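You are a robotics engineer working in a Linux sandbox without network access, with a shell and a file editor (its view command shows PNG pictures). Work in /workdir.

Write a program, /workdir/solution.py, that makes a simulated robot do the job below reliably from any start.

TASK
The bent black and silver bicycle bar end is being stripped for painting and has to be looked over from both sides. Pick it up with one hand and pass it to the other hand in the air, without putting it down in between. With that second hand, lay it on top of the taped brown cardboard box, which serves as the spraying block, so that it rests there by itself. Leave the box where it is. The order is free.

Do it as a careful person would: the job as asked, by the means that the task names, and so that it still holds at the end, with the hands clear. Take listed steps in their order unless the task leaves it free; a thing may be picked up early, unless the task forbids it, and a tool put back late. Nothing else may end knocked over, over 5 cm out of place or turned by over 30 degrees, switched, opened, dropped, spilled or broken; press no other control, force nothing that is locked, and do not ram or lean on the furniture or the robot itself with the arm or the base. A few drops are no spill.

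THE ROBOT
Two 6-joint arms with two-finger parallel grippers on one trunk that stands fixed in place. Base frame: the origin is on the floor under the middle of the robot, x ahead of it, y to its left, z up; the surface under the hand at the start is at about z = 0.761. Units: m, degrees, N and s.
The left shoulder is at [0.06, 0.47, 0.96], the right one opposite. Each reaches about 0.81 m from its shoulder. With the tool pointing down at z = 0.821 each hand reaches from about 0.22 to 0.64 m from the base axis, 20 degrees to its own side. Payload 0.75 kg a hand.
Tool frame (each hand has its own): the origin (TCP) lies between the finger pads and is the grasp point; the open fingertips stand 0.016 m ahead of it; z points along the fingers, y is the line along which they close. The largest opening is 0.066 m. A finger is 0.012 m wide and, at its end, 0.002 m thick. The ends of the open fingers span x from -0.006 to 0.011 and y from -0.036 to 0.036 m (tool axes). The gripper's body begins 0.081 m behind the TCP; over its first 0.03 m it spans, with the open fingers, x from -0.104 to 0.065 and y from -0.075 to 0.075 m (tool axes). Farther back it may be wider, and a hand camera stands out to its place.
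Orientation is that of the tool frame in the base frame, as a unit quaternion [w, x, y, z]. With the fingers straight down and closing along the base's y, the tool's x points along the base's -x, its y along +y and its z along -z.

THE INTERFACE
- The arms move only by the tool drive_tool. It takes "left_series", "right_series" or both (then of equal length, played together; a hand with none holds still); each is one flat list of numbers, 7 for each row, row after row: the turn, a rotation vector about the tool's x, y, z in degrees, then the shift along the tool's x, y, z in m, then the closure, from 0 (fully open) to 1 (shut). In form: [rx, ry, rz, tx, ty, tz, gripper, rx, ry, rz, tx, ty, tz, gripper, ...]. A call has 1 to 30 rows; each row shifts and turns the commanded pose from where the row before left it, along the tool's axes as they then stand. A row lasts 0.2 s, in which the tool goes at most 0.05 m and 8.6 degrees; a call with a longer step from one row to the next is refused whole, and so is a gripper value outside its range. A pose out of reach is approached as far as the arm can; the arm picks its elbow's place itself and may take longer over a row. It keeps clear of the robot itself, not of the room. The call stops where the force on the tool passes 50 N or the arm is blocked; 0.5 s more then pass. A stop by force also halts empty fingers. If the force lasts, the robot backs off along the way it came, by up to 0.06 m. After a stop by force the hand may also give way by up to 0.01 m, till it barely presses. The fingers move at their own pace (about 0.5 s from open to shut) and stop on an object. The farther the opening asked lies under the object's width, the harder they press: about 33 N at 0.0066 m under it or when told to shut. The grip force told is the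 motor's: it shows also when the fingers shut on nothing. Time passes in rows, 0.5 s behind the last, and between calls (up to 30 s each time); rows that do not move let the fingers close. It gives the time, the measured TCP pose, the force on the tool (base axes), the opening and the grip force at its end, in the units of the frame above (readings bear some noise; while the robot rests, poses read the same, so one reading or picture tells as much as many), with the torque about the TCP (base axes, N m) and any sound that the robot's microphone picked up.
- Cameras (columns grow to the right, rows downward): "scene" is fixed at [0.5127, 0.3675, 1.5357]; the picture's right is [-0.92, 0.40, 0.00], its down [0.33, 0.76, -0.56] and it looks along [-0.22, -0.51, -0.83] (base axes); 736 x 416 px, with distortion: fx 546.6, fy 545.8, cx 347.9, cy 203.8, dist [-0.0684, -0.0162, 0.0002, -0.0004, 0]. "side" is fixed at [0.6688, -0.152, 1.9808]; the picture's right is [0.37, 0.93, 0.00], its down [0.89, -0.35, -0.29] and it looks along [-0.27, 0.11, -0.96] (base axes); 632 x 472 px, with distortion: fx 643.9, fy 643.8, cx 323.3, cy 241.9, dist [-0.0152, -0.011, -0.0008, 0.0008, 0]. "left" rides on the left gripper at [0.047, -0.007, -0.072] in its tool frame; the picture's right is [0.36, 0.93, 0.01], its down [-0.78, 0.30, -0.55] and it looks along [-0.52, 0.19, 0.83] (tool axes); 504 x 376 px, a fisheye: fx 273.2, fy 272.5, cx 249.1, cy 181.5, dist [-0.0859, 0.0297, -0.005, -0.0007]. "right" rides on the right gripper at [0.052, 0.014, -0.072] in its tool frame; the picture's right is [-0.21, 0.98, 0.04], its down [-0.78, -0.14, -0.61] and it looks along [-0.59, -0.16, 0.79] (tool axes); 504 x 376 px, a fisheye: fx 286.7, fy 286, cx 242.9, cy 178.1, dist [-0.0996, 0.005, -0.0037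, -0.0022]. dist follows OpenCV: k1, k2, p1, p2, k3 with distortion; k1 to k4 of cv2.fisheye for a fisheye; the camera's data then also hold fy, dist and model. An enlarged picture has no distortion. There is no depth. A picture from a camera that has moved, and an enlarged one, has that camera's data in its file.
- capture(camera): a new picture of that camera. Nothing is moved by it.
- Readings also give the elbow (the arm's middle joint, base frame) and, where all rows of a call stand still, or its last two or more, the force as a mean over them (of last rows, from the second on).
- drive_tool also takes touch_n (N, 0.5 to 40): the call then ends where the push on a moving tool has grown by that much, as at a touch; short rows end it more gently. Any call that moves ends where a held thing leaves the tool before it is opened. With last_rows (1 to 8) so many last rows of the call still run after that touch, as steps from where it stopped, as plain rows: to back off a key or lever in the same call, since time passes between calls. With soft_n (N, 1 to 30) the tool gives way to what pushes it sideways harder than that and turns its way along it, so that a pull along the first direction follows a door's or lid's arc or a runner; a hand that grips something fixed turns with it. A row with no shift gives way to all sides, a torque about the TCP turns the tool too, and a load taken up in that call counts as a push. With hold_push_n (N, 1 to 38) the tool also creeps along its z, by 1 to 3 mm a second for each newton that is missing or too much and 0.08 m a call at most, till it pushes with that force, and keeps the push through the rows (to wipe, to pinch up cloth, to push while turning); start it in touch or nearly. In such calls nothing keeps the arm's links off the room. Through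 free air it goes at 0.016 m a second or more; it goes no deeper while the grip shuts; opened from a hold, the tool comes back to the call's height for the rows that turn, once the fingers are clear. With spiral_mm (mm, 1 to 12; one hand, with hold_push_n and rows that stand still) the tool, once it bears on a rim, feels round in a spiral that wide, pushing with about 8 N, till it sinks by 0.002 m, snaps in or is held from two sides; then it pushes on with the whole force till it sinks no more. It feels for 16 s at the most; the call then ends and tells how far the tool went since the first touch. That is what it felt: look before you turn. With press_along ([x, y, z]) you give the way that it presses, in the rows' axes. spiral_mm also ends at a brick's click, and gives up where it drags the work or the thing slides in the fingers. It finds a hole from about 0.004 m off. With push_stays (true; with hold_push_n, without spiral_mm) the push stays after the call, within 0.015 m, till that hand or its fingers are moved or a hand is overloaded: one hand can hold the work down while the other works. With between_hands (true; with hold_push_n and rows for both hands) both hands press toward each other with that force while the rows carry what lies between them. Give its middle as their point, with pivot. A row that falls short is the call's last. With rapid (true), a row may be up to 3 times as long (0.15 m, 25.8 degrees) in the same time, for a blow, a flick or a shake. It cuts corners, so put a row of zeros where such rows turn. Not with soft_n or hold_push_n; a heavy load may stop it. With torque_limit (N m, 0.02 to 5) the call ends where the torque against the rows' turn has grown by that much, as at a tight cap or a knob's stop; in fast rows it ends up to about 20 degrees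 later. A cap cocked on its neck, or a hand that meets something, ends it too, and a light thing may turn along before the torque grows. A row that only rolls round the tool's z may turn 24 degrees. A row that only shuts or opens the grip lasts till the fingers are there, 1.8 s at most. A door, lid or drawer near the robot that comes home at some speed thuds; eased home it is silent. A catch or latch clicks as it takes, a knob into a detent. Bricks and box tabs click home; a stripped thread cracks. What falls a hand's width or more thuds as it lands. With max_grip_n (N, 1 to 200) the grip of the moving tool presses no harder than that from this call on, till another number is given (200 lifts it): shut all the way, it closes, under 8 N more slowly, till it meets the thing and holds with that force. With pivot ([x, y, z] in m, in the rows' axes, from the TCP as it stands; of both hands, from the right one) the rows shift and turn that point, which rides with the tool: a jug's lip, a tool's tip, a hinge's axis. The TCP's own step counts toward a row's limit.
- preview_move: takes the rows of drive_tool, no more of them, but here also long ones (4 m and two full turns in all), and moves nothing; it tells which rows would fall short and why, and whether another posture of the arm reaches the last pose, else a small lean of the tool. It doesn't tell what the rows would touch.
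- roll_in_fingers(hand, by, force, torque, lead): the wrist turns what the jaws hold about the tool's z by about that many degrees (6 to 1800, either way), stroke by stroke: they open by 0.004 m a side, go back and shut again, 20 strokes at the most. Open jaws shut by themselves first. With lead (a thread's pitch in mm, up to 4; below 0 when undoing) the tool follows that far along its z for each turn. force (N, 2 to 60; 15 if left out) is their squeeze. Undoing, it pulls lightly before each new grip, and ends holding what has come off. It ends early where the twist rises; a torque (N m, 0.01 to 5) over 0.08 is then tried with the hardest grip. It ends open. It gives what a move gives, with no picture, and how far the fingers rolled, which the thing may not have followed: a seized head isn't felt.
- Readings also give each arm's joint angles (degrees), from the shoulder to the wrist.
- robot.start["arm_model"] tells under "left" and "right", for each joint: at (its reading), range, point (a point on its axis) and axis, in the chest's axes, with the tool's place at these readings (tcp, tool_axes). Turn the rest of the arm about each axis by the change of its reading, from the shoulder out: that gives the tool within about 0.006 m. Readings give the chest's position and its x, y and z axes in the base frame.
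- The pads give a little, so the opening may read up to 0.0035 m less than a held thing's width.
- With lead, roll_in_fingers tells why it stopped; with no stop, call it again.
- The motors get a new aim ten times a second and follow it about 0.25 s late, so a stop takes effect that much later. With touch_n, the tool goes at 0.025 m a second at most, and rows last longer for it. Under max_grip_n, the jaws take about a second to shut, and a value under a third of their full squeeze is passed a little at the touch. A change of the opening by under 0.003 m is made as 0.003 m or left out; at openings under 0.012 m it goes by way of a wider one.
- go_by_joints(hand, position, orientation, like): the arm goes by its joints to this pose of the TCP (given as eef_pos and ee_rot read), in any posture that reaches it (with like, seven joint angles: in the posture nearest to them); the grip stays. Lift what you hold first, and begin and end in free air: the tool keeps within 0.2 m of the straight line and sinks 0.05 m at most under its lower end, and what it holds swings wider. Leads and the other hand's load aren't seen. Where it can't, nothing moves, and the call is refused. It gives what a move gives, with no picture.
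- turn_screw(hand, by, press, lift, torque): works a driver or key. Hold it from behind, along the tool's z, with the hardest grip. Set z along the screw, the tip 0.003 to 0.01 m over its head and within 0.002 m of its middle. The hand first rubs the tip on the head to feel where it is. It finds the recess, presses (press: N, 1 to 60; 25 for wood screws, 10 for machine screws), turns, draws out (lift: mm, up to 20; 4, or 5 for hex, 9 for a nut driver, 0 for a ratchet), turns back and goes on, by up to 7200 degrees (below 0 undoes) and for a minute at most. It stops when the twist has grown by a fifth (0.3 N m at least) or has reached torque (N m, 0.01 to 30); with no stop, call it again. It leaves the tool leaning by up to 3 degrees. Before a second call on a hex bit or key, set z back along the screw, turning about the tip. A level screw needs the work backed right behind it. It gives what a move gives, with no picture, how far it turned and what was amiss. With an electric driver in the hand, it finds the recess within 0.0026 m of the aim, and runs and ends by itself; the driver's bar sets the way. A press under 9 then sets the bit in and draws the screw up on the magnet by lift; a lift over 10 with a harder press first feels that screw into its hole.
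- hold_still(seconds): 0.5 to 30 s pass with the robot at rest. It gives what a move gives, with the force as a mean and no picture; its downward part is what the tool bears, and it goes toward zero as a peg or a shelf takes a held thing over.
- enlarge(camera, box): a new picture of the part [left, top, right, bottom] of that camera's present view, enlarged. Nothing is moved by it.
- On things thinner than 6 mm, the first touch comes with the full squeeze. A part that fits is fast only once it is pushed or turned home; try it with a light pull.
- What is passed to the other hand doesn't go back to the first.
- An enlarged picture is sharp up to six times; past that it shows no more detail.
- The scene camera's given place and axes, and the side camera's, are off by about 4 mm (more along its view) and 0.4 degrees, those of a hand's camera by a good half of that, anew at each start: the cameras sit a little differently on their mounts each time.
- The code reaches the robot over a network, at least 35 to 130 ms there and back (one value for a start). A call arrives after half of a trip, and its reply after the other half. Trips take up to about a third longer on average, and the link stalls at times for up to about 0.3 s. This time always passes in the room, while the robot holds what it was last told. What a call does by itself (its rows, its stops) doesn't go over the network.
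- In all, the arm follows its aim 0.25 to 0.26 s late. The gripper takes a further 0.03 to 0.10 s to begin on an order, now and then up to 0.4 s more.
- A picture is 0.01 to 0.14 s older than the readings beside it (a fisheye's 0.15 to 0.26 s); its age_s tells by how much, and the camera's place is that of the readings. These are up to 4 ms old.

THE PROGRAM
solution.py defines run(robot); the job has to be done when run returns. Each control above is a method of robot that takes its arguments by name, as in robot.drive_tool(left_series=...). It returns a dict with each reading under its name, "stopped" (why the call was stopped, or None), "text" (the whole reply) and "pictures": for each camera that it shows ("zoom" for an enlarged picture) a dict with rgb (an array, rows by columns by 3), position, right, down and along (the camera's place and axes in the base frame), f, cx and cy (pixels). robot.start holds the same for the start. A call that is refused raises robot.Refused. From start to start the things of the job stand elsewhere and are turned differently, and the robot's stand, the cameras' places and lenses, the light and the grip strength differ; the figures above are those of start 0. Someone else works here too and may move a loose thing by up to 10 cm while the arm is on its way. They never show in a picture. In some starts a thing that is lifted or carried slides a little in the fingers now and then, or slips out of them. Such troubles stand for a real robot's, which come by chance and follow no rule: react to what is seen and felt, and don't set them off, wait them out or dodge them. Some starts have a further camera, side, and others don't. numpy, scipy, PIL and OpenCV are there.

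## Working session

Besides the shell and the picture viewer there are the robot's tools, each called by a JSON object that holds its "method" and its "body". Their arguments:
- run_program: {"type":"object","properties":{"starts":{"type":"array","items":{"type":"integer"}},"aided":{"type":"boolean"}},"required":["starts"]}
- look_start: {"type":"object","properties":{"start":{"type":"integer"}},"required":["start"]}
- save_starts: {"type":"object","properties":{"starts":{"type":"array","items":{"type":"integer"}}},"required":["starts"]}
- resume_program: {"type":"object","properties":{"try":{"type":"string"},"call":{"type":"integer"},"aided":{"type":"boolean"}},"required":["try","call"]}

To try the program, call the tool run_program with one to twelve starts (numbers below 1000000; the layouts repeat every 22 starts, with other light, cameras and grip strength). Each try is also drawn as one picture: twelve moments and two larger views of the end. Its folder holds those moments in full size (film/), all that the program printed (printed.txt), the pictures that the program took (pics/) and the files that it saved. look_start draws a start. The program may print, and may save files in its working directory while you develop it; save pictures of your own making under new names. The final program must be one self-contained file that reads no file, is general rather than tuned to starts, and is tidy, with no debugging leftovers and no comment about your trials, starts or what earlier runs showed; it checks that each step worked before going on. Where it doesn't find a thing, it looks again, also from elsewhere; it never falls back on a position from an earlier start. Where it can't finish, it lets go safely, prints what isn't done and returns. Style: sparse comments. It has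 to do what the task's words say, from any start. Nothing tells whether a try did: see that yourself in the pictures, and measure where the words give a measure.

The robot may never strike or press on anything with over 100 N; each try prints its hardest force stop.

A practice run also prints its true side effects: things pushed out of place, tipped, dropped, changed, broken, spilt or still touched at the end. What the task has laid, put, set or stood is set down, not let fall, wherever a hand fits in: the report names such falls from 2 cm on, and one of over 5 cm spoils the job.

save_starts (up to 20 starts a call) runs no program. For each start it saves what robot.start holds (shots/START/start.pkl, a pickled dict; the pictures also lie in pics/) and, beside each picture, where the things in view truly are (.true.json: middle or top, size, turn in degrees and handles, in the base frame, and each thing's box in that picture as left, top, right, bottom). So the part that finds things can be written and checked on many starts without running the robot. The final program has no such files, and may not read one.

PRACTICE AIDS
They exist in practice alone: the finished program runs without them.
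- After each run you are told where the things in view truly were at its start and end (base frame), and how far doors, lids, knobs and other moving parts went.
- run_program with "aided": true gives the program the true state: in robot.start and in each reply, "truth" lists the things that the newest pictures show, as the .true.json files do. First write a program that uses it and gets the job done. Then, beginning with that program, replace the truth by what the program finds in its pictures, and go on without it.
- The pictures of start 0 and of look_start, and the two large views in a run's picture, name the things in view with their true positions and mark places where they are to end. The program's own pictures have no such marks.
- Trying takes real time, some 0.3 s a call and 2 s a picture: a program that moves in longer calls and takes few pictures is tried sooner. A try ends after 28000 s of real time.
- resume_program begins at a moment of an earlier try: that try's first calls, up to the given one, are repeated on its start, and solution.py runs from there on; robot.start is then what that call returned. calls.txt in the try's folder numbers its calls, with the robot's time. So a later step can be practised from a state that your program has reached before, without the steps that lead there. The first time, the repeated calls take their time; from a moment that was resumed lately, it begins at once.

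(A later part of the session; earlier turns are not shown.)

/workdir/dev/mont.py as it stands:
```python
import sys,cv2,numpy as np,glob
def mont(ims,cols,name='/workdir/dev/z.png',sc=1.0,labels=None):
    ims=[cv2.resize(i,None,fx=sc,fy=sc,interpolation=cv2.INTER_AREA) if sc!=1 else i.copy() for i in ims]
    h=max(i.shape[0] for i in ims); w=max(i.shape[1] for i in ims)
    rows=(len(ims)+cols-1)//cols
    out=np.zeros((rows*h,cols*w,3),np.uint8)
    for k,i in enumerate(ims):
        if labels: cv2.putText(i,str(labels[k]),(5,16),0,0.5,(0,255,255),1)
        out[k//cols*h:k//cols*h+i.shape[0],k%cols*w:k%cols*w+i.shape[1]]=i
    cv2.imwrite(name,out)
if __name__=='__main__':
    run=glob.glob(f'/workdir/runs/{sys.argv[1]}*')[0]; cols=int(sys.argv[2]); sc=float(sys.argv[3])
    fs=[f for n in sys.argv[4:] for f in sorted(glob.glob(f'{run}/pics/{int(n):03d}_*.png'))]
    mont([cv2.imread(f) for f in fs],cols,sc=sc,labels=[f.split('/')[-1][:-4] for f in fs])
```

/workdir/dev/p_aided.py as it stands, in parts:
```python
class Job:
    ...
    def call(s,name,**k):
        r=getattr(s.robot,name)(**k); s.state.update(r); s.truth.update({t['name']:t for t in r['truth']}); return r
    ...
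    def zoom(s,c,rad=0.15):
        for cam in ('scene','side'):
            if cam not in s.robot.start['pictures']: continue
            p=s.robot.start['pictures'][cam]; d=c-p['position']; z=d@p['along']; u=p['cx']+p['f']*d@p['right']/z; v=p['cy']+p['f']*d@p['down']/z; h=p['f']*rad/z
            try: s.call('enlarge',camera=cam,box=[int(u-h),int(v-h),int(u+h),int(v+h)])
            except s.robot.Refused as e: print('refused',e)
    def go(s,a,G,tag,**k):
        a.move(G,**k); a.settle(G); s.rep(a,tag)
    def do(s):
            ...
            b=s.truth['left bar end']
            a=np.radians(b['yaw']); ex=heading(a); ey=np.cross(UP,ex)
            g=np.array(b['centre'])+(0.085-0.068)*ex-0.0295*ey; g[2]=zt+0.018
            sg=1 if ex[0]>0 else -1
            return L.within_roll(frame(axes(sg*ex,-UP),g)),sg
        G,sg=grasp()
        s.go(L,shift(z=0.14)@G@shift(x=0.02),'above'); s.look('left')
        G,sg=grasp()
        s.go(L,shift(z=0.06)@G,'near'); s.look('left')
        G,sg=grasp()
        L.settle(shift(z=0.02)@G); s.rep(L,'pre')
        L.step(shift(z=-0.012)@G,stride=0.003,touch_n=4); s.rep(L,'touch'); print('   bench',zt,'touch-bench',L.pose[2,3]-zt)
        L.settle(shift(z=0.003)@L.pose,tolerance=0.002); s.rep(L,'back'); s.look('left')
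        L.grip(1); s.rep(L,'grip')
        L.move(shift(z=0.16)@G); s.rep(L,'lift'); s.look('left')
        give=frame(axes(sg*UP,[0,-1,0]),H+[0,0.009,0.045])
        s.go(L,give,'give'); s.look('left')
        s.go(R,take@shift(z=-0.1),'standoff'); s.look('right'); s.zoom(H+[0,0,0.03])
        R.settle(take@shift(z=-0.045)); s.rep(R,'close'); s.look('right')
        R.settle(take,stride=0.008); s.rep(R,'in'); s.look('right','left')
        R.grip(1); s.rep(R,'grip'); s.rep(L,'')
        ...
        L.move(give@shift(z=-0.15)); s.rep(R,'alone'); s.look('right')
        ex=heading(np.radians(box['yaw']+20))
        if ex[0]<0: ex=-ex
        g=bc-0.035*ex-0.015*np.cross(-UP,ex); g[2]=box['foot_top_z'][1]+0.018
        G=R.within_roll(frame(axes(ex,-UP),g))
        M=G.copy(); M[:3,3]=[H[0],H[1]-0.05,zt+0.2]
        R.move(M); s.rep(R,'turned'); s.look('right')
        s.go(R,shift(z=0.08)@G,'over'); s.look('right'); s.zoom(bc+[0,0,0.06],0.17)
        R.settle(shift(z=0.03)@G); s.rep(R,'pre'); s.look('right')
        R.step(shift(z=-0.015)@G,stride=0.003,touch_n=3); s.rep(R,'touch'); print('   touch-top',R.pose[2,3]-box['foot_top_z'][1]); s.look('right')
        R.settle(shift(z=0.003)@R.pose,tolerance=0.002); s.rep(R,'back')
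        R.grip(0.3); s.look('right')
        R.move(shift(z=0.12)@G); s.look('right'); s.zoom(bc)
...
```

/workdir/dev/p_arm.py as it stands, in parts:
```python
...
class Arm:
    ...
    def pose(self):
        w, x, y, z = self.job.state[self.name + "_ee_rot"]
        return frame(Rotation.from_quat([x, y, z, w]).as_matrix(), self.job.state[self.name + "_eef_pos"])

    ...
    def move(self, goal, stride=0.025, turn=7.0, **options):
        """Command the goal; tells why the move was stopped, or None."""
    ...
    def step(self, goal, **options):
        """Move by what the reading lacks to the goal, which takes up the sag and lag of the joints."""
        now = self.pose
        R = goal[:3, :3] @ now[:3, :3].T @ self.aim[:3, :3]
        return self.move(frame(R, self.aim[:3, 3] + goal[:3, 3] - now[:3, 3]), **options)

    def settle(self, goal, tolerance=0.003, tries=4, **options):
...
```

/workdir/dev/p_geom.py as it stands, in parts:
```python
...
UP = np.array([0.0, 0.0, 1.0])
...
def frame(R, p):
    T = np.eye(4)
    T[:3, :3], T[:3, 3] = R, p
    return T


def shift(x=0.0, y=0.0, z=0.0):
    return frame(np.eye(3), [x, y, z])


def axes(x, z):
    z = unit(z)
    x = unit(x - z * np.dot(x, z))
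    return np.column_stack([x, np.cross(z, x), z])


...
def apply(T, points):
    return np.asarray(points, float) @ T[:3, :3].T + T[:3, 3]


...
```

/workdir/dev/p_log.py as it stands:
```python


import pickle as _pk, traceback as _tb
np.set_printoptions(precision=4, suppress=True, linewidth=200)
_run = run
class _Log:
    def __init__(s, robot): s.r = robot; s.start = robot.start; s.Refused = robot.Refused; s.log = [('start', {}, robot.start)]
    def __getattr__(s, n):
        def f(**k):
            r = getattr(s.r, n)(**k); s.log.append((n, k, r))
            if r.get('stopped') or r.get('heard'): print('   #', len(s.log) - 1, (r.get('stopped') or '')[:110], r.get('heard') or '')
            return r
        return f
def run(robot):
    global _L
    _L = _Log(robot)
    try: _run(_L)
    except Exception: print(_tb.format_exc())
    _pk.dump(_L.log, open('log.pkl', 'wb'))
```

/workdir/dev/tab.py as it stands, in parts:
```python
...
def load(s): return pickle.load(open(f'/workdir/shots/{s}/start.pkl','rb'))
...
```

{"method": "run_program", "body": {"starts": [0], "aided": true}}

```text
start 0: the program ran to its end; ended at 40 s after 43 calls; force stops 0; side effects: none; picture: runs/005_start0/film.png
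truly, at the start (base frame, m): left bar end middle [0.436, 0.071, 0.775], turned -78.0 degrees; sanding disc carton middle [0.45, -0.161, 0.798], turned -146.0 degrees; hand brush middle [0.497, -0.395, 0.8], turned 6.0 degrees; pinch bolt middle [0.39, 0.153, 0.782], turned -78.0 degrees; filter door middle [0.698, -0.275, 0.963], turned to 0.0 degrees (shut 0.0, open 110.0); extractor switch middle [0.694, -0.395, 1.05], turned to -0.0 degrees (shut 0.0, open 50.0); filter cartridge middle [0.758, -0.277, 0.943], turned -84.0 degrees; dust drawer middle [0.738, -0.279, 0.833], slid to 0.0 (shut 0.0, open 0.09); polishing mop middle [0.541, 0.233, 0.784], turned -115.0 degrees; steel plate middle [0.561, -0.573, 0.763], turned -75.0 degrees
truly, at the end (base frame, m): left bar end middle [0.436, 0.071, 0.775], turned -78.0 degrees; sanding disc carton middle [0.45, -0.161, 0.798], turned -146.0 degrees; pinch bolt middle [0.39, 0.153, 0.782], turned -78.0 degrees; polishing mop middle [0.541, 0.233, 0.784], turned -115.0 degrees; hex key middle [0.55, 0.366, 0.763], turned -36.0 degrees; table vice screw middle [0.875, 0.169, 0.952], turned to 0.0 degrees (shut -634.0, open 2336.0); table crank middle [0.839, -0.032, 0.816], turned to -0.0 degrees (shut 0.0, open 8000.0); filter door middle [0.698, -0.275, 0.963], turned to 0.0 degrees (shut 0.0, open 110.0); filter cartridge middle [0.758, -0.277, 0.943], turned -84.0 degrees; dust drawer middle [0.738, -0.279, 0.833], slid to 0.0 (shut 0.0, open 0.09)
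truly, parts that move: filter door turns from 0 (shut) to 110 (open) degrees: 0 at the start, 0 to 0 on the way, 0 at the end; extractor switch turns from 0 (shut) to 50 (open) degrees: -0 at the start, -0 to -0 on the way, -0 at the end; dust drawer slides from 0 (shut) to 90 (open) mm: 0 at the start, 0 to 0 on the way, 0 at the end; table crank turns from 0 (shut) to 8000 (open) degrees: -0 at the start, -0 to -0 on the way, -0 at the end; table vice screw turns from -634 (shut) to 2336 (open) degrees: 0 at the start, 0 to 0 on the way, 0 at the end
2 boxlook right [ 0.3492 -0.1636  1.0312] lag [-1. -3.  0.] F [-11.5, -14.0, -8.0] gap 0.0659 0.1
   look 3 [0.436, 0.071, 0.775] -78.0 4
6 wait right [ 0.4921 -0.1983  0.9878] lag [-3.  1.  2.] F [-16.1, -2.2, 3.2] gap 0.0659 0.0
   look 7 [0.436, 0.071, 0.775] -78.0 4
refused 426 is not a number from 0 to 416
10 above left [0.4162 0.029  0.9198] lag [-1. -1.  3.] F [-22.2, 26.6, -6.3] gap 0.0659 0.0
   look 11 [0.436, 0.071, 0.775] -78.0 4
13 near left [0.4108 0.0481 0.8384] lag [ -3.   1. -17.] F [14.5, -17.2, -3.7] gap 0.0659 0.1
   look 14 [0.436, 0.071, 0.775] -78.0 4
18 pre left [0.4108 0.0487 0.7971] lag [-1.  1. -1.] F [-12.7, 17.3, 0.4] gap 0.0659 0.1
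   # 19 stopped in row 4 (left hand): the force on the tool changed by as much as was asked; the commanded pose now li 
19 touch left [0.412  0.0466 0.7971] lag [0. 0. 0.] F [2.8, -2.7, -1.1] gap 0.0659 0.0
   bench 0.761 touch-bench 0.03610000000000002
23 back left [0.413  0.0449 0.7996] lag [-2.  3. -8.] F [10.8, -12.8, -2.4] gap 0.0659 0.0
   look 24 [0.436, 0.071, 0.775] -78.0 4
25 grip left [0.4134 0.0451 0.7996] lag [-2.  3. -8.] F [13.2, -13.7, -2.6] gap 0.0 25.5
26 lift left [0.4071 0.0512 0.9198] lag [ -4.   3. -19.] F [-2.5, 0.4, -7.6] gap 0.0 25.6
   look 27 [0.436, 0.071, 0.775] -78.0 4
30 give left [0.4958 0.0799 1.032 ] lag [-1. -0. 11.] F [2.1, -0.5, 5.4] gap 0.0 25.5
   look 31 [0.436, 0.071, 0.775] -78.0 4
33 standoff right [ 0.4949 -0.0291  0.9859] lag [-5. -3.  3.] F [-16.6, -10.7, 3.5] gap 0.0659 0.1
   look 34 [0.436, 0.071, 0.775] -78.0 4
37 close right [0.4948 0.0269 0.9845] lag [-5. -2.  1.] F [-17.0, -14.0, 3.9] gap 0.0659 0.0
   look 38 [0.436, 0.071, 0.775] -78.0 4
39 in right [0.497 0.071 0.986] lag [-3. -2.  1.] F [-21.9, -16.4, 1.6] gap 0.0659 0.1
   look 41 [0.436, 0.071, 0.775] -78.0 4
42 grip right [0.4973 0.0718 0.9846] lag [-3. -1. -0.] F [-19.6, -16.7, 3.8] gap 0.0 23.3
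42  left [0.4956 0.0799 1.0316] lag [-1. -0. 11.] F [4.0, -2.3, 3.9] gap 0.0 25.7
NO GRIP
```

```bash
cd /workdir; cat > dev/calls.py <<'E'
import pickle,sys,glob,numpy as np
from scipy.spatial.transform import Rotation as Rot
np.set_printoptions(precision=1,suppress=True,linewidth=200)
log=pickle.load(open(glob.glob(f'/workdir/runs/{sys.argv[1]}*')[0]+'/log.pkl','rb'))
lo,hi=(int(sys.argv[2]),int(sys.argv[3])) if len(sys.argv)>2 else (0,999)
prev=log[0][2]
for i,(n,k,r) in enumerate(log):
    if n=='drive_tool':
        for h in ('left','right'):
          if h+'_series' in k and lo<=i<=hi:
            rows=np.array(k[h+'_series']).reshape(-1,7); q=prev[h+'_ee_rot']; R=Rot.from_quat(q[1:]+q[:1]); d=np.zeros(3)
            for w in rows: d+=R.apply(w[3:6]); R=R*Rot.from_rotvec(w[:3],degrees=True)
            print(i,h[0],len(rows),'dt',round(r['time']-prev['time'],1),'cmd',1000*d,'got',1000*(np.array(r[h+'_eef_pos'])-prev[h+'_eef_pos']),r[h+'_eef_pos'],'F',r[h+'_contact_force'],r[h+'_finger_gap'],r[h+'_finger_force'],(r['stopped'] or '')[:70],r.get('heard',''))
    if 'time' in r: prev=r
E
python3 dev/calls.py 005
```

```text
1 l 3 dt 1.2 cmd [ 25.6  44.4 -23. ] got [ 26.1  42.9 -29.8] [0.3005, 0.1375, 1.0332] F [11.5, -16.2, 4.9] 0.0659 0.0  
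2 r 4 dt 1.4 cmd [-30.5  86.8  17.5] got [-31.3  84.1  17.7] [0.3492, -0.1636, 1.0312] F [-11.5, -14.0, -8.0] 0.0659 0.1  
6 r 19 dt 4.8 cmd [145.2 -37.4 -45. ] got [142.9 -34.7 -43.4] [0.4921, -0.1983, 0.9878] F [-16.1, -2.2, 3.2] 0.0659 0.0  
9 l 15 dt 3.9 cmd [ 113.2 -109.1 -123.7] got [ 111.8 -110.1 -112.3] [0.4126, 0.0278, 0.9209] F [-21.0, 25.2, -5.9] 0.0659 0.0  
10 l 1 dt 0.8 cmd [ 2.2  0.9 -1.9] got [ 3.6  1.2 -1.1] [0.4162, 0.029, 0.9198] F [-22.2, 26.6, -6.3] 0.0659 0.0  
12 l 4 dt 1.5 cmd [ -6.3  18.5 -78.2] got [ -8.4  20.  -97.2] [0.4078, 0.049, 0.8226] F [19.1, -23.1, -4.2] 0.0659 0.0  
13 l 1 dt 1.0 cmd [ 3.2 -1.2 16.3] got [ 3.  -0.9 15.8] [0.4108, 0.0481, 0.8384] F [14.5, -17.2, -3.7] 0.0659 0.1  
15 l 2 dt 1.1 cmd [ -0.9   1.  -39.4] got [  3.7  -4.  -14.6] [0.4145, 0.0441, 0.8238] F [2.9, -5.1, 5.4] 0.0659 0.0  
16 l 2 dt 1.2 cmd [ -3.6   3.8 -24.9] got [ -5.3   7.  -29.1] [0.4092, 0.0511, 0.7947] F [-9.3, 10.2, 3.0] 0.0659 0.0  
17 l 1 dt 0.9 cmd [ 1.5 -2.8  4.3] got [ 1.2 -1.6  1.5] [0.4104, 0.0495, 0.7962] F [-9.1, 11.1, 2.8] 0.0659 0.0  
18 l 1 dt 0.7 cmd [ 0.3 -1.3  2.8] got [ 0.4 -0.8  0.9] [0.4108, 0.0487, 0.7971] F [-12.7, 17.3, 0.4] 0.0659 0.1  
19 l 11 dt 1.4 cmd [ -0.3  -0.3 -30.1] got [ 1.2 -2.1  0. ] [0.412, 0.0466, 0.7971] F [2.8, -2.7, -1.1] 0.0659 0.0 stopped in row 4 (left hand): the force on the tool changed by as much 
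20 l 1 dt 0.8 cmd [-0. -0.  3.] got [-0.5  0.5  0. ] [0.4115, 0.0471, 0.7971] F [9.2, -10.3, -2.0] 0.0659 0.2  
21 l 1 dt 0.8 cmd [ 0.5 -0.5  3. ] got [-1.2  1.4  0. ] [0.4103, 0.0485, 0.7971] F [2.2, -2.3, -2.8] 0.0659 0.0  
22 l 1 dt 0.8 cmd [ 1.7 -1.9  3. ] got [0.6 0.2 1.3] [0.4109, 0.0487, 0.7984] F [-5.4, 6.4, -3.0] 0.0659 0.1  
23 l 1 dt 0.8 cmd [ 1.1 -2.1  1.6] got [ 2.1 -3.8  1.2] [0.413, 0.0449, 0.7996] F [10.8, -12.8, -2.4] 0.0659 0.0  
25 l 3 dt 1.7 cmd [0. 0. 0.] got [0.4 0.2 0. ] [0.4134, 0.0451, 0.7996] F [13.2, -13.7, -2.6] 0.0 25.5  
26 l 6 dt 1.8 cmd [ -2.9   4.1 131.3] got [ -6.3   6.1 120.2] [0.4071, 0.0512, 0.9198] F [-2.5, 0.4, -7.6] 0.0 25.6  
28 l 13 dt 3.3 cmd [86.7 28.8 90.7] got [ 86.   28.6 117.6] [0.4931, 0.0798, 1.0374] F [-6.1, 1.6, 3.4] 0.0 25.2  
29 l 1 dt 0.8 cmd [ 1.9  0.2 -6.4] got [ 2.5  0.3 -2.7] [0.4956, 0.0801, 1.0347] F [-0.9, -0.7, 4.3] 0.0 25.5  
30 l 1 dt 0.8 cmd [-0.6 -0.1 -3.7] got [ 0.2 -0.2 -2.7] [0.4958, 0.0799, 1.032] F [2.1, -0.5, 5.4] 0.0 25.5  
32 r 7 dt 2.1 cmd [ -1. 170.  -1.] got [ -2.8 166.9   0.7] [0.4901, -0.0315, 0.9889] F [-15.8, -11.1, 3.8] 0.0659 0.0  
33 r 1 dt 0.8 cmd [ 4.9  2.5 -2.9] got [ 4.8  2.4 -3. ] [0.4949, -0.0291, 0.9859] F [-16.6, -10.7, 3.5] 0.0659 0.1  
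37 r 3 dt 1.5 cmd [-0.2 55.1 -0.7] got [-0.1 56.  -1.4] [0.4948, 0.0269, 0.9845] F [-17.0, -14.0, 3.9] 0.0659 0.0  
39 r 6 dt 1.9 cmd [-0.1 44.1  0.8] got [ 2.2 44.1  1.5] [0.497, 0.071, 0.986] F [-21.9, -16.4, 1.6] 0.0659 0.1  
42 r 3 dt 1.8 cmd [0. 0. 0.] got [ 0.3  0.8 -1.4] [0.4973, 0.0718, 0.9846] F [-19.6, -16.7, 3.8] 0.0 23.3  
```

```bash
cd /workdir; cat > dev/p_exp.py <<'E'
def do(s):
    L=s.left
    def rep(tag):
        P=L.pose; print(tag,round(s.state['time'],1),P[:3,3],'lag',np.round(1000*(P[:3,3]-L.aim[:3,3]),1),'F',s.state['left_contact_force'])
    down=axes(np.array([-1.,0,0]),-UP)
    G=frame(down,[0.47,0.14,0.761+0.016])
    def hold(n=2):
        for i in range(n): s.call('hold_still',seconds=0.5); rep('   hold')
    for st in (0.025,0.012,0.005):
        L.move(shift(z=0.14)@G,stride=st); rep(f'up {st}'); hold()
        L.move(shift(z=0.06)@G,stride=st); rep(f'down {st}'); hold()
    for i in range(26):
        L.move(shift(z=-0.003)@L.aim); rep('step')
    L.move(shift(z=0.1)@G,stride=0.01); rep('up')
    L.move(shift(z=0.04)@G,stride=0.005); rep('down')
    L.move(shift(z=-0.03)@G,stride=0.004,touch_n=3); rep('touch'); hold()
    for i in range(8):
        L.move(shift(z=0.003)@L.aim); rep('step')
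Job.do=do
E
cat dev/p_geom.py dev/p_arm.py dev/p_aided.py dev/p_exp.py dev/p_log.py > solution.py
```

```text
(no output)
```

{"method": "run_program", "body": {"starts": [0], "aided": true}}

```text
start 0: the program ran to its end; ended at 68 s after 57 calls; force stops 0; side effects: none; picture: runs/006_start0/film.png
truly, at the start (base frame, m): left bar end middle [0.436, 0.071, 0.775], turned -78.0 degrees; sanding disc carton middle [0.45, -0.161, 0.798], turned -146.0 degrees; hand brush middle [0.497, -0.395, 0.8], turned 6.0 degrees; pinch bolt middle [0.39, 0.153, 0.782], turned -78.0 degrees; filter door middle [0.698, -0.275, 0.963], turned to 0.0 degrees (shut 0.0, open 110.0); extractor switch middle [0.694, -0.395, 1.05], turned to -0.0 degrees (shut 0.0, open 50.0); filter cartridge middle [0.758, -0.277, 0.943], turned -84.0 degrees; dust drawer middle [0.738, -0.279, 0.833], slid to 0.0 (shut 0.0, open 0.09); polishing mop middle [0.541, 0.233, 0.784], turned -115.0 degrees; steel plate middle [0.561, -0.573, 0.763], turned -75.0 degrees
truly, at the end (base frame, m): left bar end middle [0.436, 0.071, 0.775], turned -78.0 degrees; sanding disc carton middle [0.45, -0.161, 0.798], turned -146.0 degrees; pinch bolt middle [0.39, 0.153, 0.782], turned -78.0 degrees; polishing mop middle [0.541, 0.233, 0.784], turned -115.0 degrees; hex key middle [0.55, 0.366, 0.763], turned -36.0 degrees; hand brush middle [0.497, -0.395, 0.8], turned 6.0 degrees; filter door middle [0.698, -0.275, 0.963], turned to 0.0 degrees (shut 0.0, open 110.0); extractor switch middle [0.694, -0.395, 1.05], turned to -0.0 degrees (shut 0.0, open 50.0); bar of polishing compound middle [0.444, 0.518, 0.773], turned -43.0 degrees; filter cartridge middle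 [0.758, -0.277, 0.943], turned -84.0 degrees; dust drawer middle [0.738, -0.279, 0.833], slid to 0.0 (shut 0.0, open 0.09); table crank middle [0.839, -0.032, 0.816], turned to -0.0 degrees (shut 0.0, open 8000.0); table vice screw middle [0.875, 0.169, 0.952], turned to 0.0 degrees (shut -634.0, open 2336.0); steel plate middle [0.561, -0.573, 0.763], turned -75.0 degrees
truly, parts that move: filter door turns from 0 (shut) to 110 (open) degrees: 0 at the start, 0 to 0 on the way, 0 at the end; extractor switch turns from 0 (shut) to 50 (open) degrees: -0 at the start, -0 to -0 on the way, -0 at the end; dust drawer slides from 0 (shut) to 90 (open) mm: 0 at the start, 0 to 0 on the way, 0 at the end; table vice screw turns from -634 (shut) to 2336 (open) degrees: 0 at the start, 0 to 0 on the way, 0 at the end; table crank turns from 0 (shut) to 8000 (open) degrees: -0 at the start, -0 to -0 on the way, -0 at the end
.   7.9] F [5.0, -2.9, 6.3]
step 35.5 [0.4721 0.138  0.8208] lag [ 2.1 -2.   7.8] F [3.6, -2.4, 5.8]
step 36.3 [0.4727 0.1376 0.8186] lag [ 2.7 -2.4  8.6] F [3.8, -3.9, 5.2]
step 37.1 [0.4728 0.1373 0.8148] lag [ 2.8 -2.7  7.8] F [3.2, -1.5, 5.7]
step 37.9 [0.4721 0.1375 0.8111] lag [ 2.1 -2.5  7.1] F [0.7, -0.7, 5.4]
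step 38.7 [0.4725 0.1373 0.8083] lag [ 2.5 -2.7  7.3] F [4.6, -2.5, 5.3]
step 39.5 [0.4718 0.1377 0.8045] lag [ 1.8 -2.3  6.5] F [1.5, -0.6, 4.1]
step 40.3 [0.4722 0.1377 0.8024] lag [ 2.2 -2.3  7.4] F [4.7, -2.4, 5.1]
step 41.0 [0.4721 0.1373 0.7999] lag [ 2.1 -2.7  7.9] F [3.0, -1.5, 5.7]
step 41.8 [0.4714 0.1379 0.7971] lag [ 1.4 -2.1  8.1] F [5.2, -2.6, 6.1]
step 42.6 [0.4716 0.1378 0.7932] lag [ 1.6 -2.2  7.2] F [4.3, -3.2, 5.7]
step 43.4 [0.4718 0.1377 0.7899] lag [ 1.8 -2.3  6.9] F [4.5, -3.0, 5.3]
step 44.2 [0.472  0.1375 0.7864] lag [ 2.  -2.5  6.4] F [4.4, -4.4, 4.6]
step 45.0 [0.4717 0.1375 0.7843] lag [ 1.7 -2.5  7.3] F [2.4, -1.2, 5.8]
step 45.8 [0.4716 0.1369 0.7809] lag [ 1.6 -3.1  6.9] F [3.6, -2.3, 5.2]
step 46.6 [0.4715 0.1369 0.7783] lag [ 1.5 -3.1  7.3] F [4.8, -3.7, 5.5]
step 47.4 [0.4713 0.1372 0.7772] lag [ 1.3 -2.8  9.2] F [-3.1, 4.4, 8.8]
step 48.2 [0.4715 0.1372 0.7772] lag [ 1.5 -2.8 12.2] F [-1.4, 1.9, 11.6]
step 49.0 [0.4717 0.1372 0.7771] lag [ 1.7 -2.8 15.1] F [-4.1, 3.4, 15.3]
step 49.8 [0.4721 0.1372 0.7771] lag [ 2.1 -2.8 18.1] F [-6.3, 5.4, 18.8]
up 52.8 [0.4654 0.1413 0.8559] lag [ -4.6   1.3 -21.1] F [-1.4, 1.8, -9.2]
down 55.8 [0.4715 0.1369 0.8235] lag [ 1.5 -3.1  6.5] F [5.0, -2.6, 5.0]
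   # 47 stopped in row 15 (left hand): the force on the tool changed by as much as was asked; the commanded pose now l 
touch 59.3 [0.4725 0.1363 0.7771] lag [0. 0. 0.] F [-2.5, 1.8, 2.9]
   hold 60.4 [0.4725 0.1363 0.7771] lag [0. 0. 0.] F [-2.8, 1.9, 2.4]
   hold 61.5 [0.4725 0.1363 0.7771] lag [0. 0. 0.] F [-2.2, 2.4, 1.0]
step 62.3 [0.4723 0.1364 0.7771] lag [-0.2  0.1 -3. ] F [-1.4, 1.5, 0.1]
step 63.1 [0.4722 0.1365 0.7771] lag [-0.3  0.2 -6. ] F [1.9, -1.9, -3.4]
step 63.9 [0.4706 0.1381 0.7774] lag [-1.9  1.8 -8.7] F [3.0, -2.4, -5.6]
step 64.7 [0.4697 0.1387 0.7774] lag [ -2.8   2.4 -11.7] F [5.5, -4.8, -7.2]
step 65.5 [0.4688 0.1395 0.7775] lag [ -3.7   3.2 -14.6] F [7.6, -7.3, -8.5]
step 66.3 [0.4682 0.14   0.7792] lag [ -4.3   3.7 -15.9] F [5.1, -3.4, -8.2]
step 67.1 [0.468  0.1402 0.7812] lag [ -4.5   3.9 -16.9] F [1.9, -2.4, -7.6]
step 67.9 [0.4678 0.1401 0.7842] lag [ -4.7   3.8 -16.9] F [2.8, -2.3, -9.4]
```

```bash
cd /workdir; head -26 runs/006*/printed.txt
```

```text
up 0.025 2.6 [0.4676 0.1417 0.9192] lag [-2.4  1.7  2.2] F [-17.8, 14.2, -3.1]
   hold 3.7 [0.4684 0.1421 0.9185] lag [-1.6  2.1  1.5] F [-17.8, 14.0, -1.4]
   hold 4.8 [0.4684 0.1421 0.9185] lag [-1.6  2.1  1.5] F [-18.9, 15.1, -1.8]
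down 0.025 6.2 [0.4729 0.1386 0.8441] lag [ 2.9 -1.4  7.1] F [4.5, -2.5, 5.1]
   hold 7.3 [0.473  0.1385 0.8438] lag [ 3.  -1.5  6.8] F [4.8, -2.2, 6.7]
   hold 8.4 [0.473  0.1385 0.8438] lag [ 3.  -1.5  6.8] F [4.0, -2.0, 6.6]
up 0.012 10.4 [0.4684 0.1416 0.8958] lag [ -1.6   1.6 -21.2] F [-1.0, 1.9, -8.6]
   hold 11.4 [0.4684 0.1416 0.8962] lag [ -1.6   1.6 -20.8] F [-1.5, 3.0, -8.6]
   hold 12.5 [0.4684 0.1416 0.8962] lag [ -1.6   1.6 -20.8] F [-1.6, 2.4, -8.4]
down 0.012 14.5 [0.4729 0.1376 0.8454] lag [ 2.9 -2.4  8.4] F [3.7, -3.8, 5.7]
   hold 15.6 [0.473  0.1375 0.8453] lag [ 3.  -2.5  8.3] F [3.8, -3.5, 4.9]
   hold 16.7 [0.4729 0.1375 0.8453] lag [ 2.9 -2.5  8.3] F [3.8, -2.7, 5.8]
up 0.005 20.7 [0.4669 0.1419 0.896 ] lag [ -3.1   1.9 -21. ] F [-2.1, 1.2, -8.8]
   hold 21.8 [0.4669 0.1419 0.896 ] lag [ -3.1   1.9 -21. ] F [-1.9, 2.2, -9.1]
   hold 22.9 [0.4669 0.1419 0.896 ] lag [ -3.1   1.9 -21. ] F [-2.1, 1.2, -9.3]
down 0.005 26.9 [0.4725 0.1378 0.845 ] lag [ 2.5 -2.2  8. ] F [4.2, -3.0, 5.7]
   hold 27.9 [0.4721 0.1381 0.8439] lag [ 2.1 -1.9  6.9] F [3.9, -2.7, 5.8]
   hold 29.0 [0.4721 0.1381 0.8439] lag [ 2.1 -1.9  6.9] F [5.1, -2.7, 5.6]
step 29.8 [0.4724 0.1376 0.8415] lag [ 2.4 -2.4  7.5] F [3.9, -1.9, 6.3]
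step 30.6 [0.4717 0.1381 0.8385] lag [ 1.7 -1.9  7.5] F [3.7, -3.0, 6.5]
step 31.4 [0.4718 0.1382 0.8358] lag [ 1.8 -1.8  7.8] F [4.2, -1.8, 5.7]
step 32.2 [0.472  0.1378 0.8324] lag [ 2.  -2.2  7.4] F [4.8, -3.0, 6.2]
step 33.0 [0.4722 0.1379 0.8294] lag [ 2.2 -2.1  7.4] F [3.1, -2.1, 5.6]
step 33.8 [0.4715 0.1383 0.8268] lag [ 1.5 -1.7  7.8] F [4.5, -3.0, 5.5]
step 34.7 [0.4721 0.138  0.8239] lag [ 2.1 -2.   7.9] F [5.0, -2.9, 6.3]
step 35.5 [0.4721 0.138  0.8208] lag [ 2.1 -2.   7.8] F [3.6, -2.4, 5.8]
```

```bash
cd /workdir; python3 - <<'E'
s=open('dev/p_aided.py').read()
s=s.replace("""            try: s.call('enlarge',camera=cam,box=[int(u-h),int(v-h),int(u+h),int(v+h)])""","""            Hh,W=p['rgb'].shape[:2]
            try: s.call('enlarge',camera=cam,box=[int(max(u-h,0)),int(max(v-h,0)),int(min(u+h,W)),int(min(v+h,Hh))])""")
s=s.replace("""    def do(s):""","""    def sink(s,a,G):
        for _ in range(3):
            if a.pose[2,3]<G[2,3]+0.006: break
            a.step(G,stride=0.007)
    def touch(s,a,G):
        for _ in range(5):
            st=a.step(shift(z=-0.02)@G,stride=0.004,touch_n=3); s.rep(a,'touch')
            if a.pose[2,3]<G[2,3]+0.012: break
    def do(s):""")
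s=s.replace("""s.go(L,shift(z=0.06)@G,'near')""","s.sink(L,shift(z=0.06)@G); s.rep(L,'near')")
s=s.replace("""L.settle(shift(z=0.02)@G); s.rep(L,'pre')
        L.step(shift(z=-0.012)@G,stride=0.003,touch_n=4); s.rep(L,'touch');""","""s.sink(L,shift(z=0.025)@G); s.rep(L,'pre'); s.touch(L,G);""")
s=s.replace("L.settle(shift(z=0.003)@L.pose,tolerance=0.002); s.rep(L,'back'); ","")
s=s.replace("""R.settle(shift(z=0.03)@G);""","s.sink(R,shift(z=0.03)@G);")
s=s.replace("R.step(shift(z=-0.015)@G,stride=0.003,touch_n=3); s.rep(R,'touch');","s.touch(R,G);")
s=s.replace("R.settle(shift(z=0.003)@R.pose,tolerance=0.002); s.rep(R,'back')","""z0=R.pose[2,3]
        for _ in range(10):
            R.move(shift(z=0.004)@R.aim)
            if R.pose[2,3]>z0+0.001: break
        s.rep(R,'back')""")
open('dev/p_aided.py','w').write(s)
E
sed -i 's/^    try: _run(_L)$/    import io, contextlib\n    _o = io.StringIO()\n    try:\n        with contextlib.redirect_stdout(_o): _run(_L)/; s/^    _pk.dump(_L.log.*$/&\n    open("out.txt", "w").write(_o.getvalue()); print("".join(_o.getvalue().splitlines(True)[-1:]))/' dev/p_log.py; tail -12 dev/p_log.py
cat dev/p_geom.py dev/p_arm.py dev/p_aided.py dev/p_log.py > solution.py
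```

```text
            return r
        return f
def run(robot):
    global _L
    _L = _Log(robot)
    import io, contextlib
    _o = io.StringIO()
    try:
        with contextlib.redirect_stdout(_o): _run(_L)
    except Exception: print(_tb.format_exc())
    _pk.dump(_L.log, open('log.pkl', 'wb'))
    open("out.txt", "w").write(_o.getvalue()); print("".join(_o.getvalue().splitlines(True)[-1:]))
```

{"method": "run_program", "body": {"starts": [0,1,3,5], "aided": true}}

```text
start 0: the program ran to its end; ended at 40 s after 40 calls; force stops 0; side effects: none; picture: runs/007_start0/film.png
truly, at the start (base frame, m): left bar end middle [0.436, 0.071, 0.775], turned -78.0 degrees; sanding disc carton middle [0.45, -0.161, 0.798], turned -146.0 degrees; hand brush middle [0.497, -0.395, 0.8], turned 6.0 degrees; pinch bolt middle [0.39, 0.153, 0.782], turned -78.0 degrees; filter door middle [0.698, -0.275, 0.963], turned to 0.0 degrees (shut 0.0, open 110.0); extractor switch middle [0.694, -0.395, 1.05], turned to -0.0 degrees (shut 0.0, open 50.0); filter cartridge middle [0.758, -0.277, 0.943], turned -84.0 degrees; dust drawer middle [0.738, -0.279, 0.833], slid to 0.0 (shut 0.0, open 0.09); polishing mop middle [0.541, 0.233, 0.784], turned -115.0 degrees; steel plate middle [0.561, -0.573, 0.763], turned -75.0 degrees
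truly, at the end (base frame, m): left bar end middle [0.431, 0.074, 0.775], turned -79.0 degrees; sanding disc carton middle [0.45, -0.161, 0.798], turned -146.0 degrees; pinch bolt middle [0.385, 0.157, 0.782], turned -79.0 degrees; polishing mop middle [0.541, 0.233, 0.784], turned -115.0 degrees; hex key middle [0.55, 0.366, 0.763], turned -36.0 degrees; table vice screw middle [0.875, 0.169, 0.952], turned to 0.0 degrees (shut -634.0, open 2336.0); table crank middle [0.839, -0.032, 0.816], turned to -0.0 degrees (shut 0.0, open 8000.0); filter door middle [0.698, -0.275, 0.963], turned to 0.0 degrees (shut 0.0, open 110.0); filter cartridge middle [0.758, -0.277, 0.943], turned -84.0 degrees; dust drawer middle [0.738, -0.279, 0.833], slid to 0.0 (shut 0.0, open 0.09)
truly, parts that move: filter door turns from 0 (shut) to 110 (open) degrees: 0 at the start, 0 to 0 on the way, 0 at the end; extractor switch turns from 0 (shut) to 50 (open) degrees: -0 at the start, -0 to -0 on the way, -0 at the end; dust drawer slides from 0 (shut) to 90 (open) mm: 0 at the start, 0 to 0 on the way, 0 at the end; table crank turns from 0 (shut) to 8000 (open) degrees: -0 at the start, -0 to -0 on the way, -0 at the end; table vice screw turns from -634 (shut) to 2336 (open) degrees: 0 at the start, 0 to 0 on the way, 0 at the end
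NO GRIP

start 1: the program ran to its end; ended at 43 s after 39 calls; force stops 0; side effects: left bar end tipped; left bar end is still touched; picture: runs/007_start1/film.png
truly, at the start (base frame, m): left bar end middle [0.448, 0.142, 0.778], turned 114.0 degrees; sanding disc carton middle [0.536, -0.153, 0.799], turned -29.0 degrees; hex key middle [0.573, 0.195, 0.766], turned -113.0 degrees; bar of polishing compound middle [0.529, 0.334, 0.776], turned -22.0 degrees; polishing mop middle [0.638, 0.117, 0.786], turned -83.0 degrees; filter door middle [0.658, -0.318, 0.965], turned to 0.0 degrees (shut 0.0, open 110.0); hand brush middle [0.457, -0.438, 0.802], turned 6.0 degrees; filter cartridge middle [0.718, -0.319, 0.945], turned -84.0 degrees
truly, at the end (base frame, m): left bar end middle [0.485, 0.128, 1.03], turned 38.0 degrees; sanding disc carton middle [0.536, -0.153, 0.799], turned -29.0 degrees; pinch bolt middle [0.454, 0.13, 0.941], turned 38.0 degrees; hex key middle [0.573, 0.195, 0.766], turned -113.0 degrees; bar of polishing compound middle [0.529, 0.334, 0.776], turned -22.0 degrees; polishing mop middle [0.638, 0.117, 0.786], turned -83.0 degrees; sanding block middle [0.566, 0.466, 0.778], turned 8.0 degrees; table vice screw middle [0.833, 0.127, 0.955], turned to 0.0 degrees (shut -634.0, open 2336.0); table crank middle [0.798, -0.074, 0.818], turned to -0.0 degrees (shut 0.0, open 8000.0); masking tape middle [0.516, 0.645, 0.775], turned -46.0 degrees
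truly, parts that move: filter door turns from 0 (shut) to 110 (open) degrees: 0 at the start, 0 to 0 on the way, 0 at the end; extractor switch turns from 0 (shut) to 50 (open) degrees: -0 at the start, -0 to -0 on the way, -0 at the end; dust drawer slides from 0 (shut) to 90 (open) mm: 0 at the start, 0 to 0 on the way, 0 at the end; table crank turns from 0 (shut) to 8000 (open) degrees: -0 at the start, -0 to -0 on the way, -0 at the end; table vice screw turns from -634 (shut) to 2336 (open) degrees: 0 at the start, 0 to 0 on the way, 0 at the end
Traceback (most recent call last):
  File "solution.py", line 287, in run
    with contextlib.redirect_stdout(_o): _run(_L)
                                         ~~~~^^^^
  File "solution.py", line 267, in run
    def run(robot): Job(robot).do()
                    ~~~~~~~~~~~~~^^
  File "solution.py", line 256, in do
    R.move(M); s.rep(R,'turned'); s.look('right')
    ~~~~~~^^^
  File "solution.py", line 155, in move
    raise Failure(f"the {self.name} hand can't reach {np.round(goal[:3, 3], 3)}")
<run_path>.Failure: the right hand can't reach [0.455 0.07  0.963]

   look 39 [0.485, 0.128, 1.03] 38.0 91

start 3: the program ran to its end; ended at 45 s after 41 calls; force stops 0; side effects: left bar end tipped; left bar end is still touched; picture: runs/007_start3/film.png
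truly, at the start (base frame, m): left bar end middle [0.373, 0.15, 0.776], turned 159.0 degrees; sanding disc carton middle [0.507, -0.07, 0.795], turned -126.0 degrees; hand brush middle [0.447, -0.212, 0.801], turned 7.0 degrees; pinch bolt middle [0.467, 0.143, 0.783], turned 159.0 degrees; filter door middle [0.647, -0.089, 0.963], turned to 0.0 degrees (shut 0.0, open 110.0); extractor switch middle [0.645, -0.208, 1.051], turned to -0.0 degrees (shut 0.0, open 50.0); polishing mop middle [0.523, 0.334, 0.785], turned -72.0 degrees; hex key middle [0.506, 0.43, 0.764], turned -36.0 degrees; filter cartridge middle [0.707, -0.089, 0.944], turned -83.0 degrees; dust drawer middle [0.686, -0.092, 0.834], slid to 0.0 (shut 0.0, open 0.09); alloy bar middle [0.416, -0.456, 0.766], turned -75.0 degrees
truly, at the end (base frame, m): left bar end middle [0.478, 0.124, 1.012], turned -49.0 degrees; sanding disc carton middle [0.507, -0.07, 0.795], turned -126.0 degrees; pinch bolt middle [0.442, 0.134, 0.926], turned -49.0 degrees; polishing mop middle [0.523, 0.334, 0.785], turned -72.0 degrees; filter door middle [0.647, -0.089, 0.963], turned to 0.0 degrees (shut 0.0, open 110.0); hex key middle [0.506, 0.43, 0.764], turned -36.0 degrees; filter cartridge middle [0.707, -0.089, 0.944], turned -83.0 degrees; dust drawer middle [0.686, -0.092, 0.834], slid to 0.0 (shut 0.0, open 0.09); hand brush middle [0.447, -0.212, 0.801], turned 7.0 degrees; table crank middle [0.784, 0.157, 0.817], turned to -0.0 degrees (shut 0.0, open 8000.0); extractor switch middle [0.645, -0.208, 1.051], turned to -0.0 degrees (shut 0.0, open 50.0); table vice screw middle [0.816, 0.358, 0.953], turned to 0.0 degrees (shut -634.0, open 2336.0); bar of polishing compound middle [0.495, 0.584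, 0.774], turned -48.0 degrees; thin alloy rod middle [0.803, 0.039, 1.208], turned -83.0 degrees; dark red tube middle [0.8, 0.021, 1.209], turned -83.0 degrees
truly, parts that move: filter door turns from 0 (shut) to 110 (open) degrees: 0 at the start, 0 to 0 on the way, 0 at the end; extractor switch turns from 0 (shut) to 50 (open) degrees: -0 at the start, -0 to -0 on the way, -0 at the end; dust drawer slides from 0 (shut) to 90 (open) mm: 0 at the start, 0 to 0 on the way, 0 at the end; table crank turns from 0 (shut) to 8000 (open) degrees: -0 at the start, -0 to -0 on the way, -0 at the end; table vice screw turns from -634 (shut) to 2336 (open) degrees: 0 at the start, 0 to 0 on the way, 0 at the end
Traceback (most recent call last):
  File "solution.py", line 287, in run
    with contextlib.redirect_stdout(_o): _run(_L)
                                         ~~~~^^^^
  File "solution.py", line 267, in run
    def run(robot): Job(robot).do()
                    ~~~~~~~~~~~~~^^
  File "solution.py", line 256, in do
    R.move(M); s.rep(R,'turned'); s.look('right')
    ~~~~~~^^^
  File "solution.py", line 155, in move
    raise Failure(f"the {self.name} hand can't reach {np.round(goal[:3, 3], 3)}")
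<run_path>.Failure: the right hand can't reach [0.442 0.07  0.962]

   look 41 [0.478, 0.124, 1.012] -49.0 84

start 5: the program ran to its end; ended at 39 s after 37 calls; force stops 0; side effects: left bar end tipped; left bar end is still touched; picture: runs/007_start5/film.png
truly, at the start (base frame, m): left bar end middle [0.473, 0.151, 0.782], turned 90.0 degrees; sanding disc carton middle [0.43, -0.343, 0.803], turned 110.0 degrees; polishing mop middle [0.591, 0.061, 0.791], turned -100.0 degrees; hex key middle [0.626, 0.156, 0.77], turned 126.0 degrees; filter door middle [0.659, -0.428, 0.969], turned to 0.0 degrees (shut 0.0, open 110.0); bar of polishing compound middle [0.566, 0.303, 0.78], turned -33.0 degrees; hand brush middle [0.452, -0.538, 0.807], turned 3.0 degrees; extractor switch middle [0.65, -0.547, 1.057], turned to -0.0 degrees (shut 0.0, open 50.0)
truly, at the end (base frame, m): left bar end middle [0.491, 0.125, 1.023], turned 62.0 degrees; sanding disc carton middle [0.43, -0.343, 0.803], turned 110.0 degrees; pinch bolt middle [0.459, 0.119, 0.934], turned 62.0 degrees; polishing mop middle [0.591, 0.061, 0.791], turned -100.0 degrees; hex key middle [0.626, 0.156, 0.77], turned 126.0 degrees; bar of polishing compound middle [0.566, 0.303, 0.78], turned -33.0 degrees; sanding block middle [0.609, 0.419, 0.783], turned -63.0 degrees; table vice screw middle [0.858, 0.007, 0.959], turned to 0.0 degrees (shut -634.0, open 2336.0); masking tape middle [0.604, 0.595, 0.781], turned -86.0 degrees; steel parts dish middle [0.779, 0.495, 0.79], turned -100.0 degrees; gloss blue can cap middle [0.566, 0.72, 0.947], turned -87.0 degrees
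truly, parts that move: filter door turns from 0 (shut) to 110 (open) degrees: 0 at the start, 0 to 0 on the way, 0 at the end; extractor switch turns from 0 (shut) to 50 (open) degrees: -0 at the start, -0 to -0 on the way, -0 at the end; dust drawer slides from 0 (shut) to 90 (open) mm: 0 at the start, 0 to 0 on the way, 0 at the end; table crank turns from 0 (shut) to 8000 (open) degrees: -0 at the start, -0 to -0 on the way, -0 at the end; table vice screw turns from -634 (shut) to 2336 (open) degrees: 0 at the start, 0 to 0 on the way, 0 at the end
Traceback (most recent call last):
  File "solution.py", line 287, in run
    with contextlib.redirect_stdout(_o): _run(_L)
                                         ~~~~^^^^
  File "solution.py", line 267, in run
    def run(robot): Job(robot).do()
                    ~~~~~~~~~~~~~^^
  File "solution.py", line 256, in do
    R.move(M); s.rep(R,'turned'); s.look('right')
    ~~~~~~^^^
  File "solution.py", line 155, in move
    raise Failure(f"the {self.name} hand can't reach {np.round(goal[:3, 3], 3)}")
<run_path>.Failure: the right hand can't reach [0.462 0.07  0.968]

   look 37 [0.491, 0.125, 1.023] 62.0 94
```

```bash
cd /workdir; sed -n 5,20p runs/007_start0/out.txt | cut -c1-130; for s in 1 3; do grep -v "^   #" runs/007_start$s/out.txt | sed -n '9,40p' | cut -c1-130; done; cat > dev/show.py <<'E'
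import sys,pickle,glob; sys.path.insert(0,'/workdir/dev')
from mont import *
cols=int(sys.argv[1]); sc=float(sys.argv[2]); ims=[]; lab=[]
for a in sys.argv[3:]:
    if '_' in a: run=a; log=pickle.load(open(f'/workdir/runs/{a.replace("_","_start")}/log.pkl','rb')); continue
    for c,p in log[int(a)][2]['pictures'].items(): ims.append(p['rgb'][...,::-1].copy()); lab.append(f'{run} {a} {c}')
mont(ims,cols,sc=sc,labels=lab)
E
for s in 1 3 5; do grep -A1 -E "standoff|close|in right|give" runs/007_start$s/out.txt | grep look | cut -c1-12 | tr '\n' ' '; echo; done
```

```text
11 above left [0.4131 0.029  0.9214] lag [-2.  0.  2.] F [-20.8, 25.4, -5.6] gap 0.0659 0.0
   look 12 [0.436, 0.071, 0.775] -78.0 4
13 near left [0.411  0.0476 0.8289] lag [-1. -0. -8.] F [13.0, -17.4, -0.8] gap 0.0659 0.1
   look 14 [0.436, 0.071, 0.775] -78.0 4
16 pre left [0.4103 0.0484 0.8068] lag [-0. -2.  5.] F [-10.5, 11.0, 2.2] gap 0.0659 0.0
   # 17 stopped in row 3 (left hand): the force on the tool changed by as much as was asked; the commanded pose now li 
17 touch left [0.4092 0.0496 0.8006] lag [0. 0. 0.] F [-1.7, 1.8, -1.4] gap 0.0659 0.1
   # 18 stopped in row 2 (left hand): the force on the tool changed by as much as was asked; the commanded pose now li 
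18 touch left [0.4094 0.0493 0.8006] lag [0. 0. 0.] F [5.4, -6.1, 0.8] gap 0.0659 0.1
   # 19 stopped in row 2 (left hand): the force on the tool changed by as much as was asked; the commanded pose now li 
19 touch left [0.4099 0.0489 0.8008] lag [0. 0. 0.] F [-0.6, -1.2, -1.1] gap 0.0659 0.1
   # 20 stopped in row 2 (left hand): the force on the tool changed by as much as was asked; the commanded pose now li 
20 touch left [0.4092 0.0498 0.7994] lag [0. 0. 0.] F [0.6, -1.0, -1.4] gap 0.0659 0.0
   # 21 stopped in row 2 (left hand): the force on the tool changed by as much as was asked; the commanded pose now li 
21 touch left [0.4096 0.0493 0.7994] lag [0. 0. 0.] F [8.3, -11.2, 0.3] gap 0.0659 0.2
   bench 0.761 touch-bench 0.03839999999999999
16 pre left [0.4694 0.1692 0.8064] lag [ 3. -4.  7.] F [3.6, -2.9, 4.9] gap 0.0659 0.0
17 touch left [0.4688 0.1688 0.7872] lag [0. 0. 0.] F [3.2, -1.9, -2.5] gap 0.0659 0.0
   bench 0.763 touch-bench 0.0242
   look 18 [0.448, 0.142, 0.778] 114.0 4
19 grip left [0.4684 0.1693 0.7872] lag [-0.  1.  0.] F [0.1, -1.2, 0.0] gap 0.0218 28.6
20 lift left [0.4667 0.1722 0.9274] lag [ -1.   3. -14.] F [-2.7, 2.7, -9.7] gap 0.0218 27.7
   look 21 [0.449, 0.148, 0.918] 113.0 3
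24 give left [0.4556 0.1295 1.0344] lag [ 2.  1. 12.] F [4.5, -1.1, 5.0] gap 0.0218 28.2
   look 25 [0.502, 0.127, 1.032] 151.0 91
27 standoff right [0.4558 0.0215 0.9903] lag [-0.  1. 12.] F [-9.3, -8.1, 3.7] gap 0.0659 0.1
   look 28 [0.502, 0.127, 1.032] 151.0 91
31 close right [0.4557 0.0738 0.9872] lag [ 1. -0. 11.] F [-15.6, -14.4, 3.6] gap 0.0659 0.1
   look 32 [0.502, 0.127, 1.032] 151.0 91
33 in right [0.4546 0.12   0.9879] lag [ 0. -0. 11.] F [-17.5, -18.1, 4.2] gap 0.0659 0.1
   look 35 [0.502, 0.127, 1.032] 150.0 91
36 grip right [0.4639 0.1158 0.9871] lag [10. -4. 10.] F [-5.5, -9.8, 2.9] gap 0.0211 28.4
36  left [0.4501 0.1254 1.0338] lag [-4. -3. 11.] F [-0.1, -2.3, 4.8] gap 0.0218 27.6
37 alone right [0.4558 0.1214 0.9871] lag [ 1.  1. 10.] F [-9.1, -8.6, 3.1] gap 0.0211 27.9
38 alone right [0.4558 0.1214 0.9871] lag [ 1.  1. 10.] F [-9.0, -8.9, 2.8] gap 0.0211 27.5
   look 39 [0.485, 0.128, 1.03] 38.0 91
16 pre left [0.3685 0.183  0.8051] lag [ 3. -2.  7.] F [2.3, -2.4, 5.6] gap 0.066 0.0
17 touch left [0.3678 0.1842 0.7791] lag [0. 0. 0.] F [3.9, -4.5, 2.2] gap 0.0658 0.0
   bench 0.762 touch-bench 0.017100000000000004
   look 18 [0.373, 0.15, 0.776] 159.0 4
19 grip left [0.3651 0.1859 0.7794] lag [-3.  2.  0.] F [-3.8, 2.6, -0.3] gap 0.0211 27.6
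20 lift left [0.3655 0.1856 0.9257] lag [ -2.   2. -14.] F [0.8, -0.2, -9.7] gap 0.0211 27.2
   look 21 [0.373, 0.156, 0.922] 157.0 2
23 give left [0.4411 0.1285 1.0337] lag [-4. -1.  1.] F [-10.7, 3.5, 2.3] gap 0.0211 27.9
   look 24 [0.467, 0.124, 1.015] -107.0 85
26 standoff right [0.4419 0.0206 0.9883] lag [-3. -1. 11.] F [-12.4, -11.6, 3.9] gap 0.066 0.0
   look 27 [0.468, 0.124, 1.014] -107.0 85
30 close right [0.4435 0.0726 0.9866] lag [-1. -3. 11.] F [-13.9, -13.8, 3.5] gap 0.066 0.0
   look 31 [0.468, 0.124, 1.014] -107.0 85
35 in right [0.4403 0.12   0.9802] lag [  2.   1. -15.] F [17.9, 19.2, -8.1] gap 0.066 0.0
   look 37 [0.468, 0.124, 1.014] -107.0 85
38 grip right [0.4346 0.1223 0.9816] lag [ -4.   3. -14.] F [14.3, 17.8, -0.6] gap 0.0223 28.1
38  left [0.4453 0.1307 1.0329] lag [-0.  1.  0.] F [-10.3, 4.4, 1.3] gap 0.0211 28.1
39 alone right [0.4384 0.1199 0.9819] lag [  0.   1. -13.] F [16.0, 15.9, -0.4] gap 0.0211 27.7
40 alone right [0.4383 0.1199 0.9818] lag [ -0.   1. -13.] F [15.6, 15.7, -0.4] gap 0.0211 27.9
   look 41 [0.478, 0.124, 1.012] -49.0 84
   look 25 [    look 28 [    look 32 [    look 35 [ 
   look 24 [    look 27 [    look 31 [    look 37 [ 
   look 23 [    look 26 [    look 30 [    look 33 [ 
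```

```bash
cd /workdir; python3 dev/show.py 4 0.95 007_1 28 32 34 39 007_3 27 31 36 41 007_5 26 30 32 37
```

```text
(no output)
```

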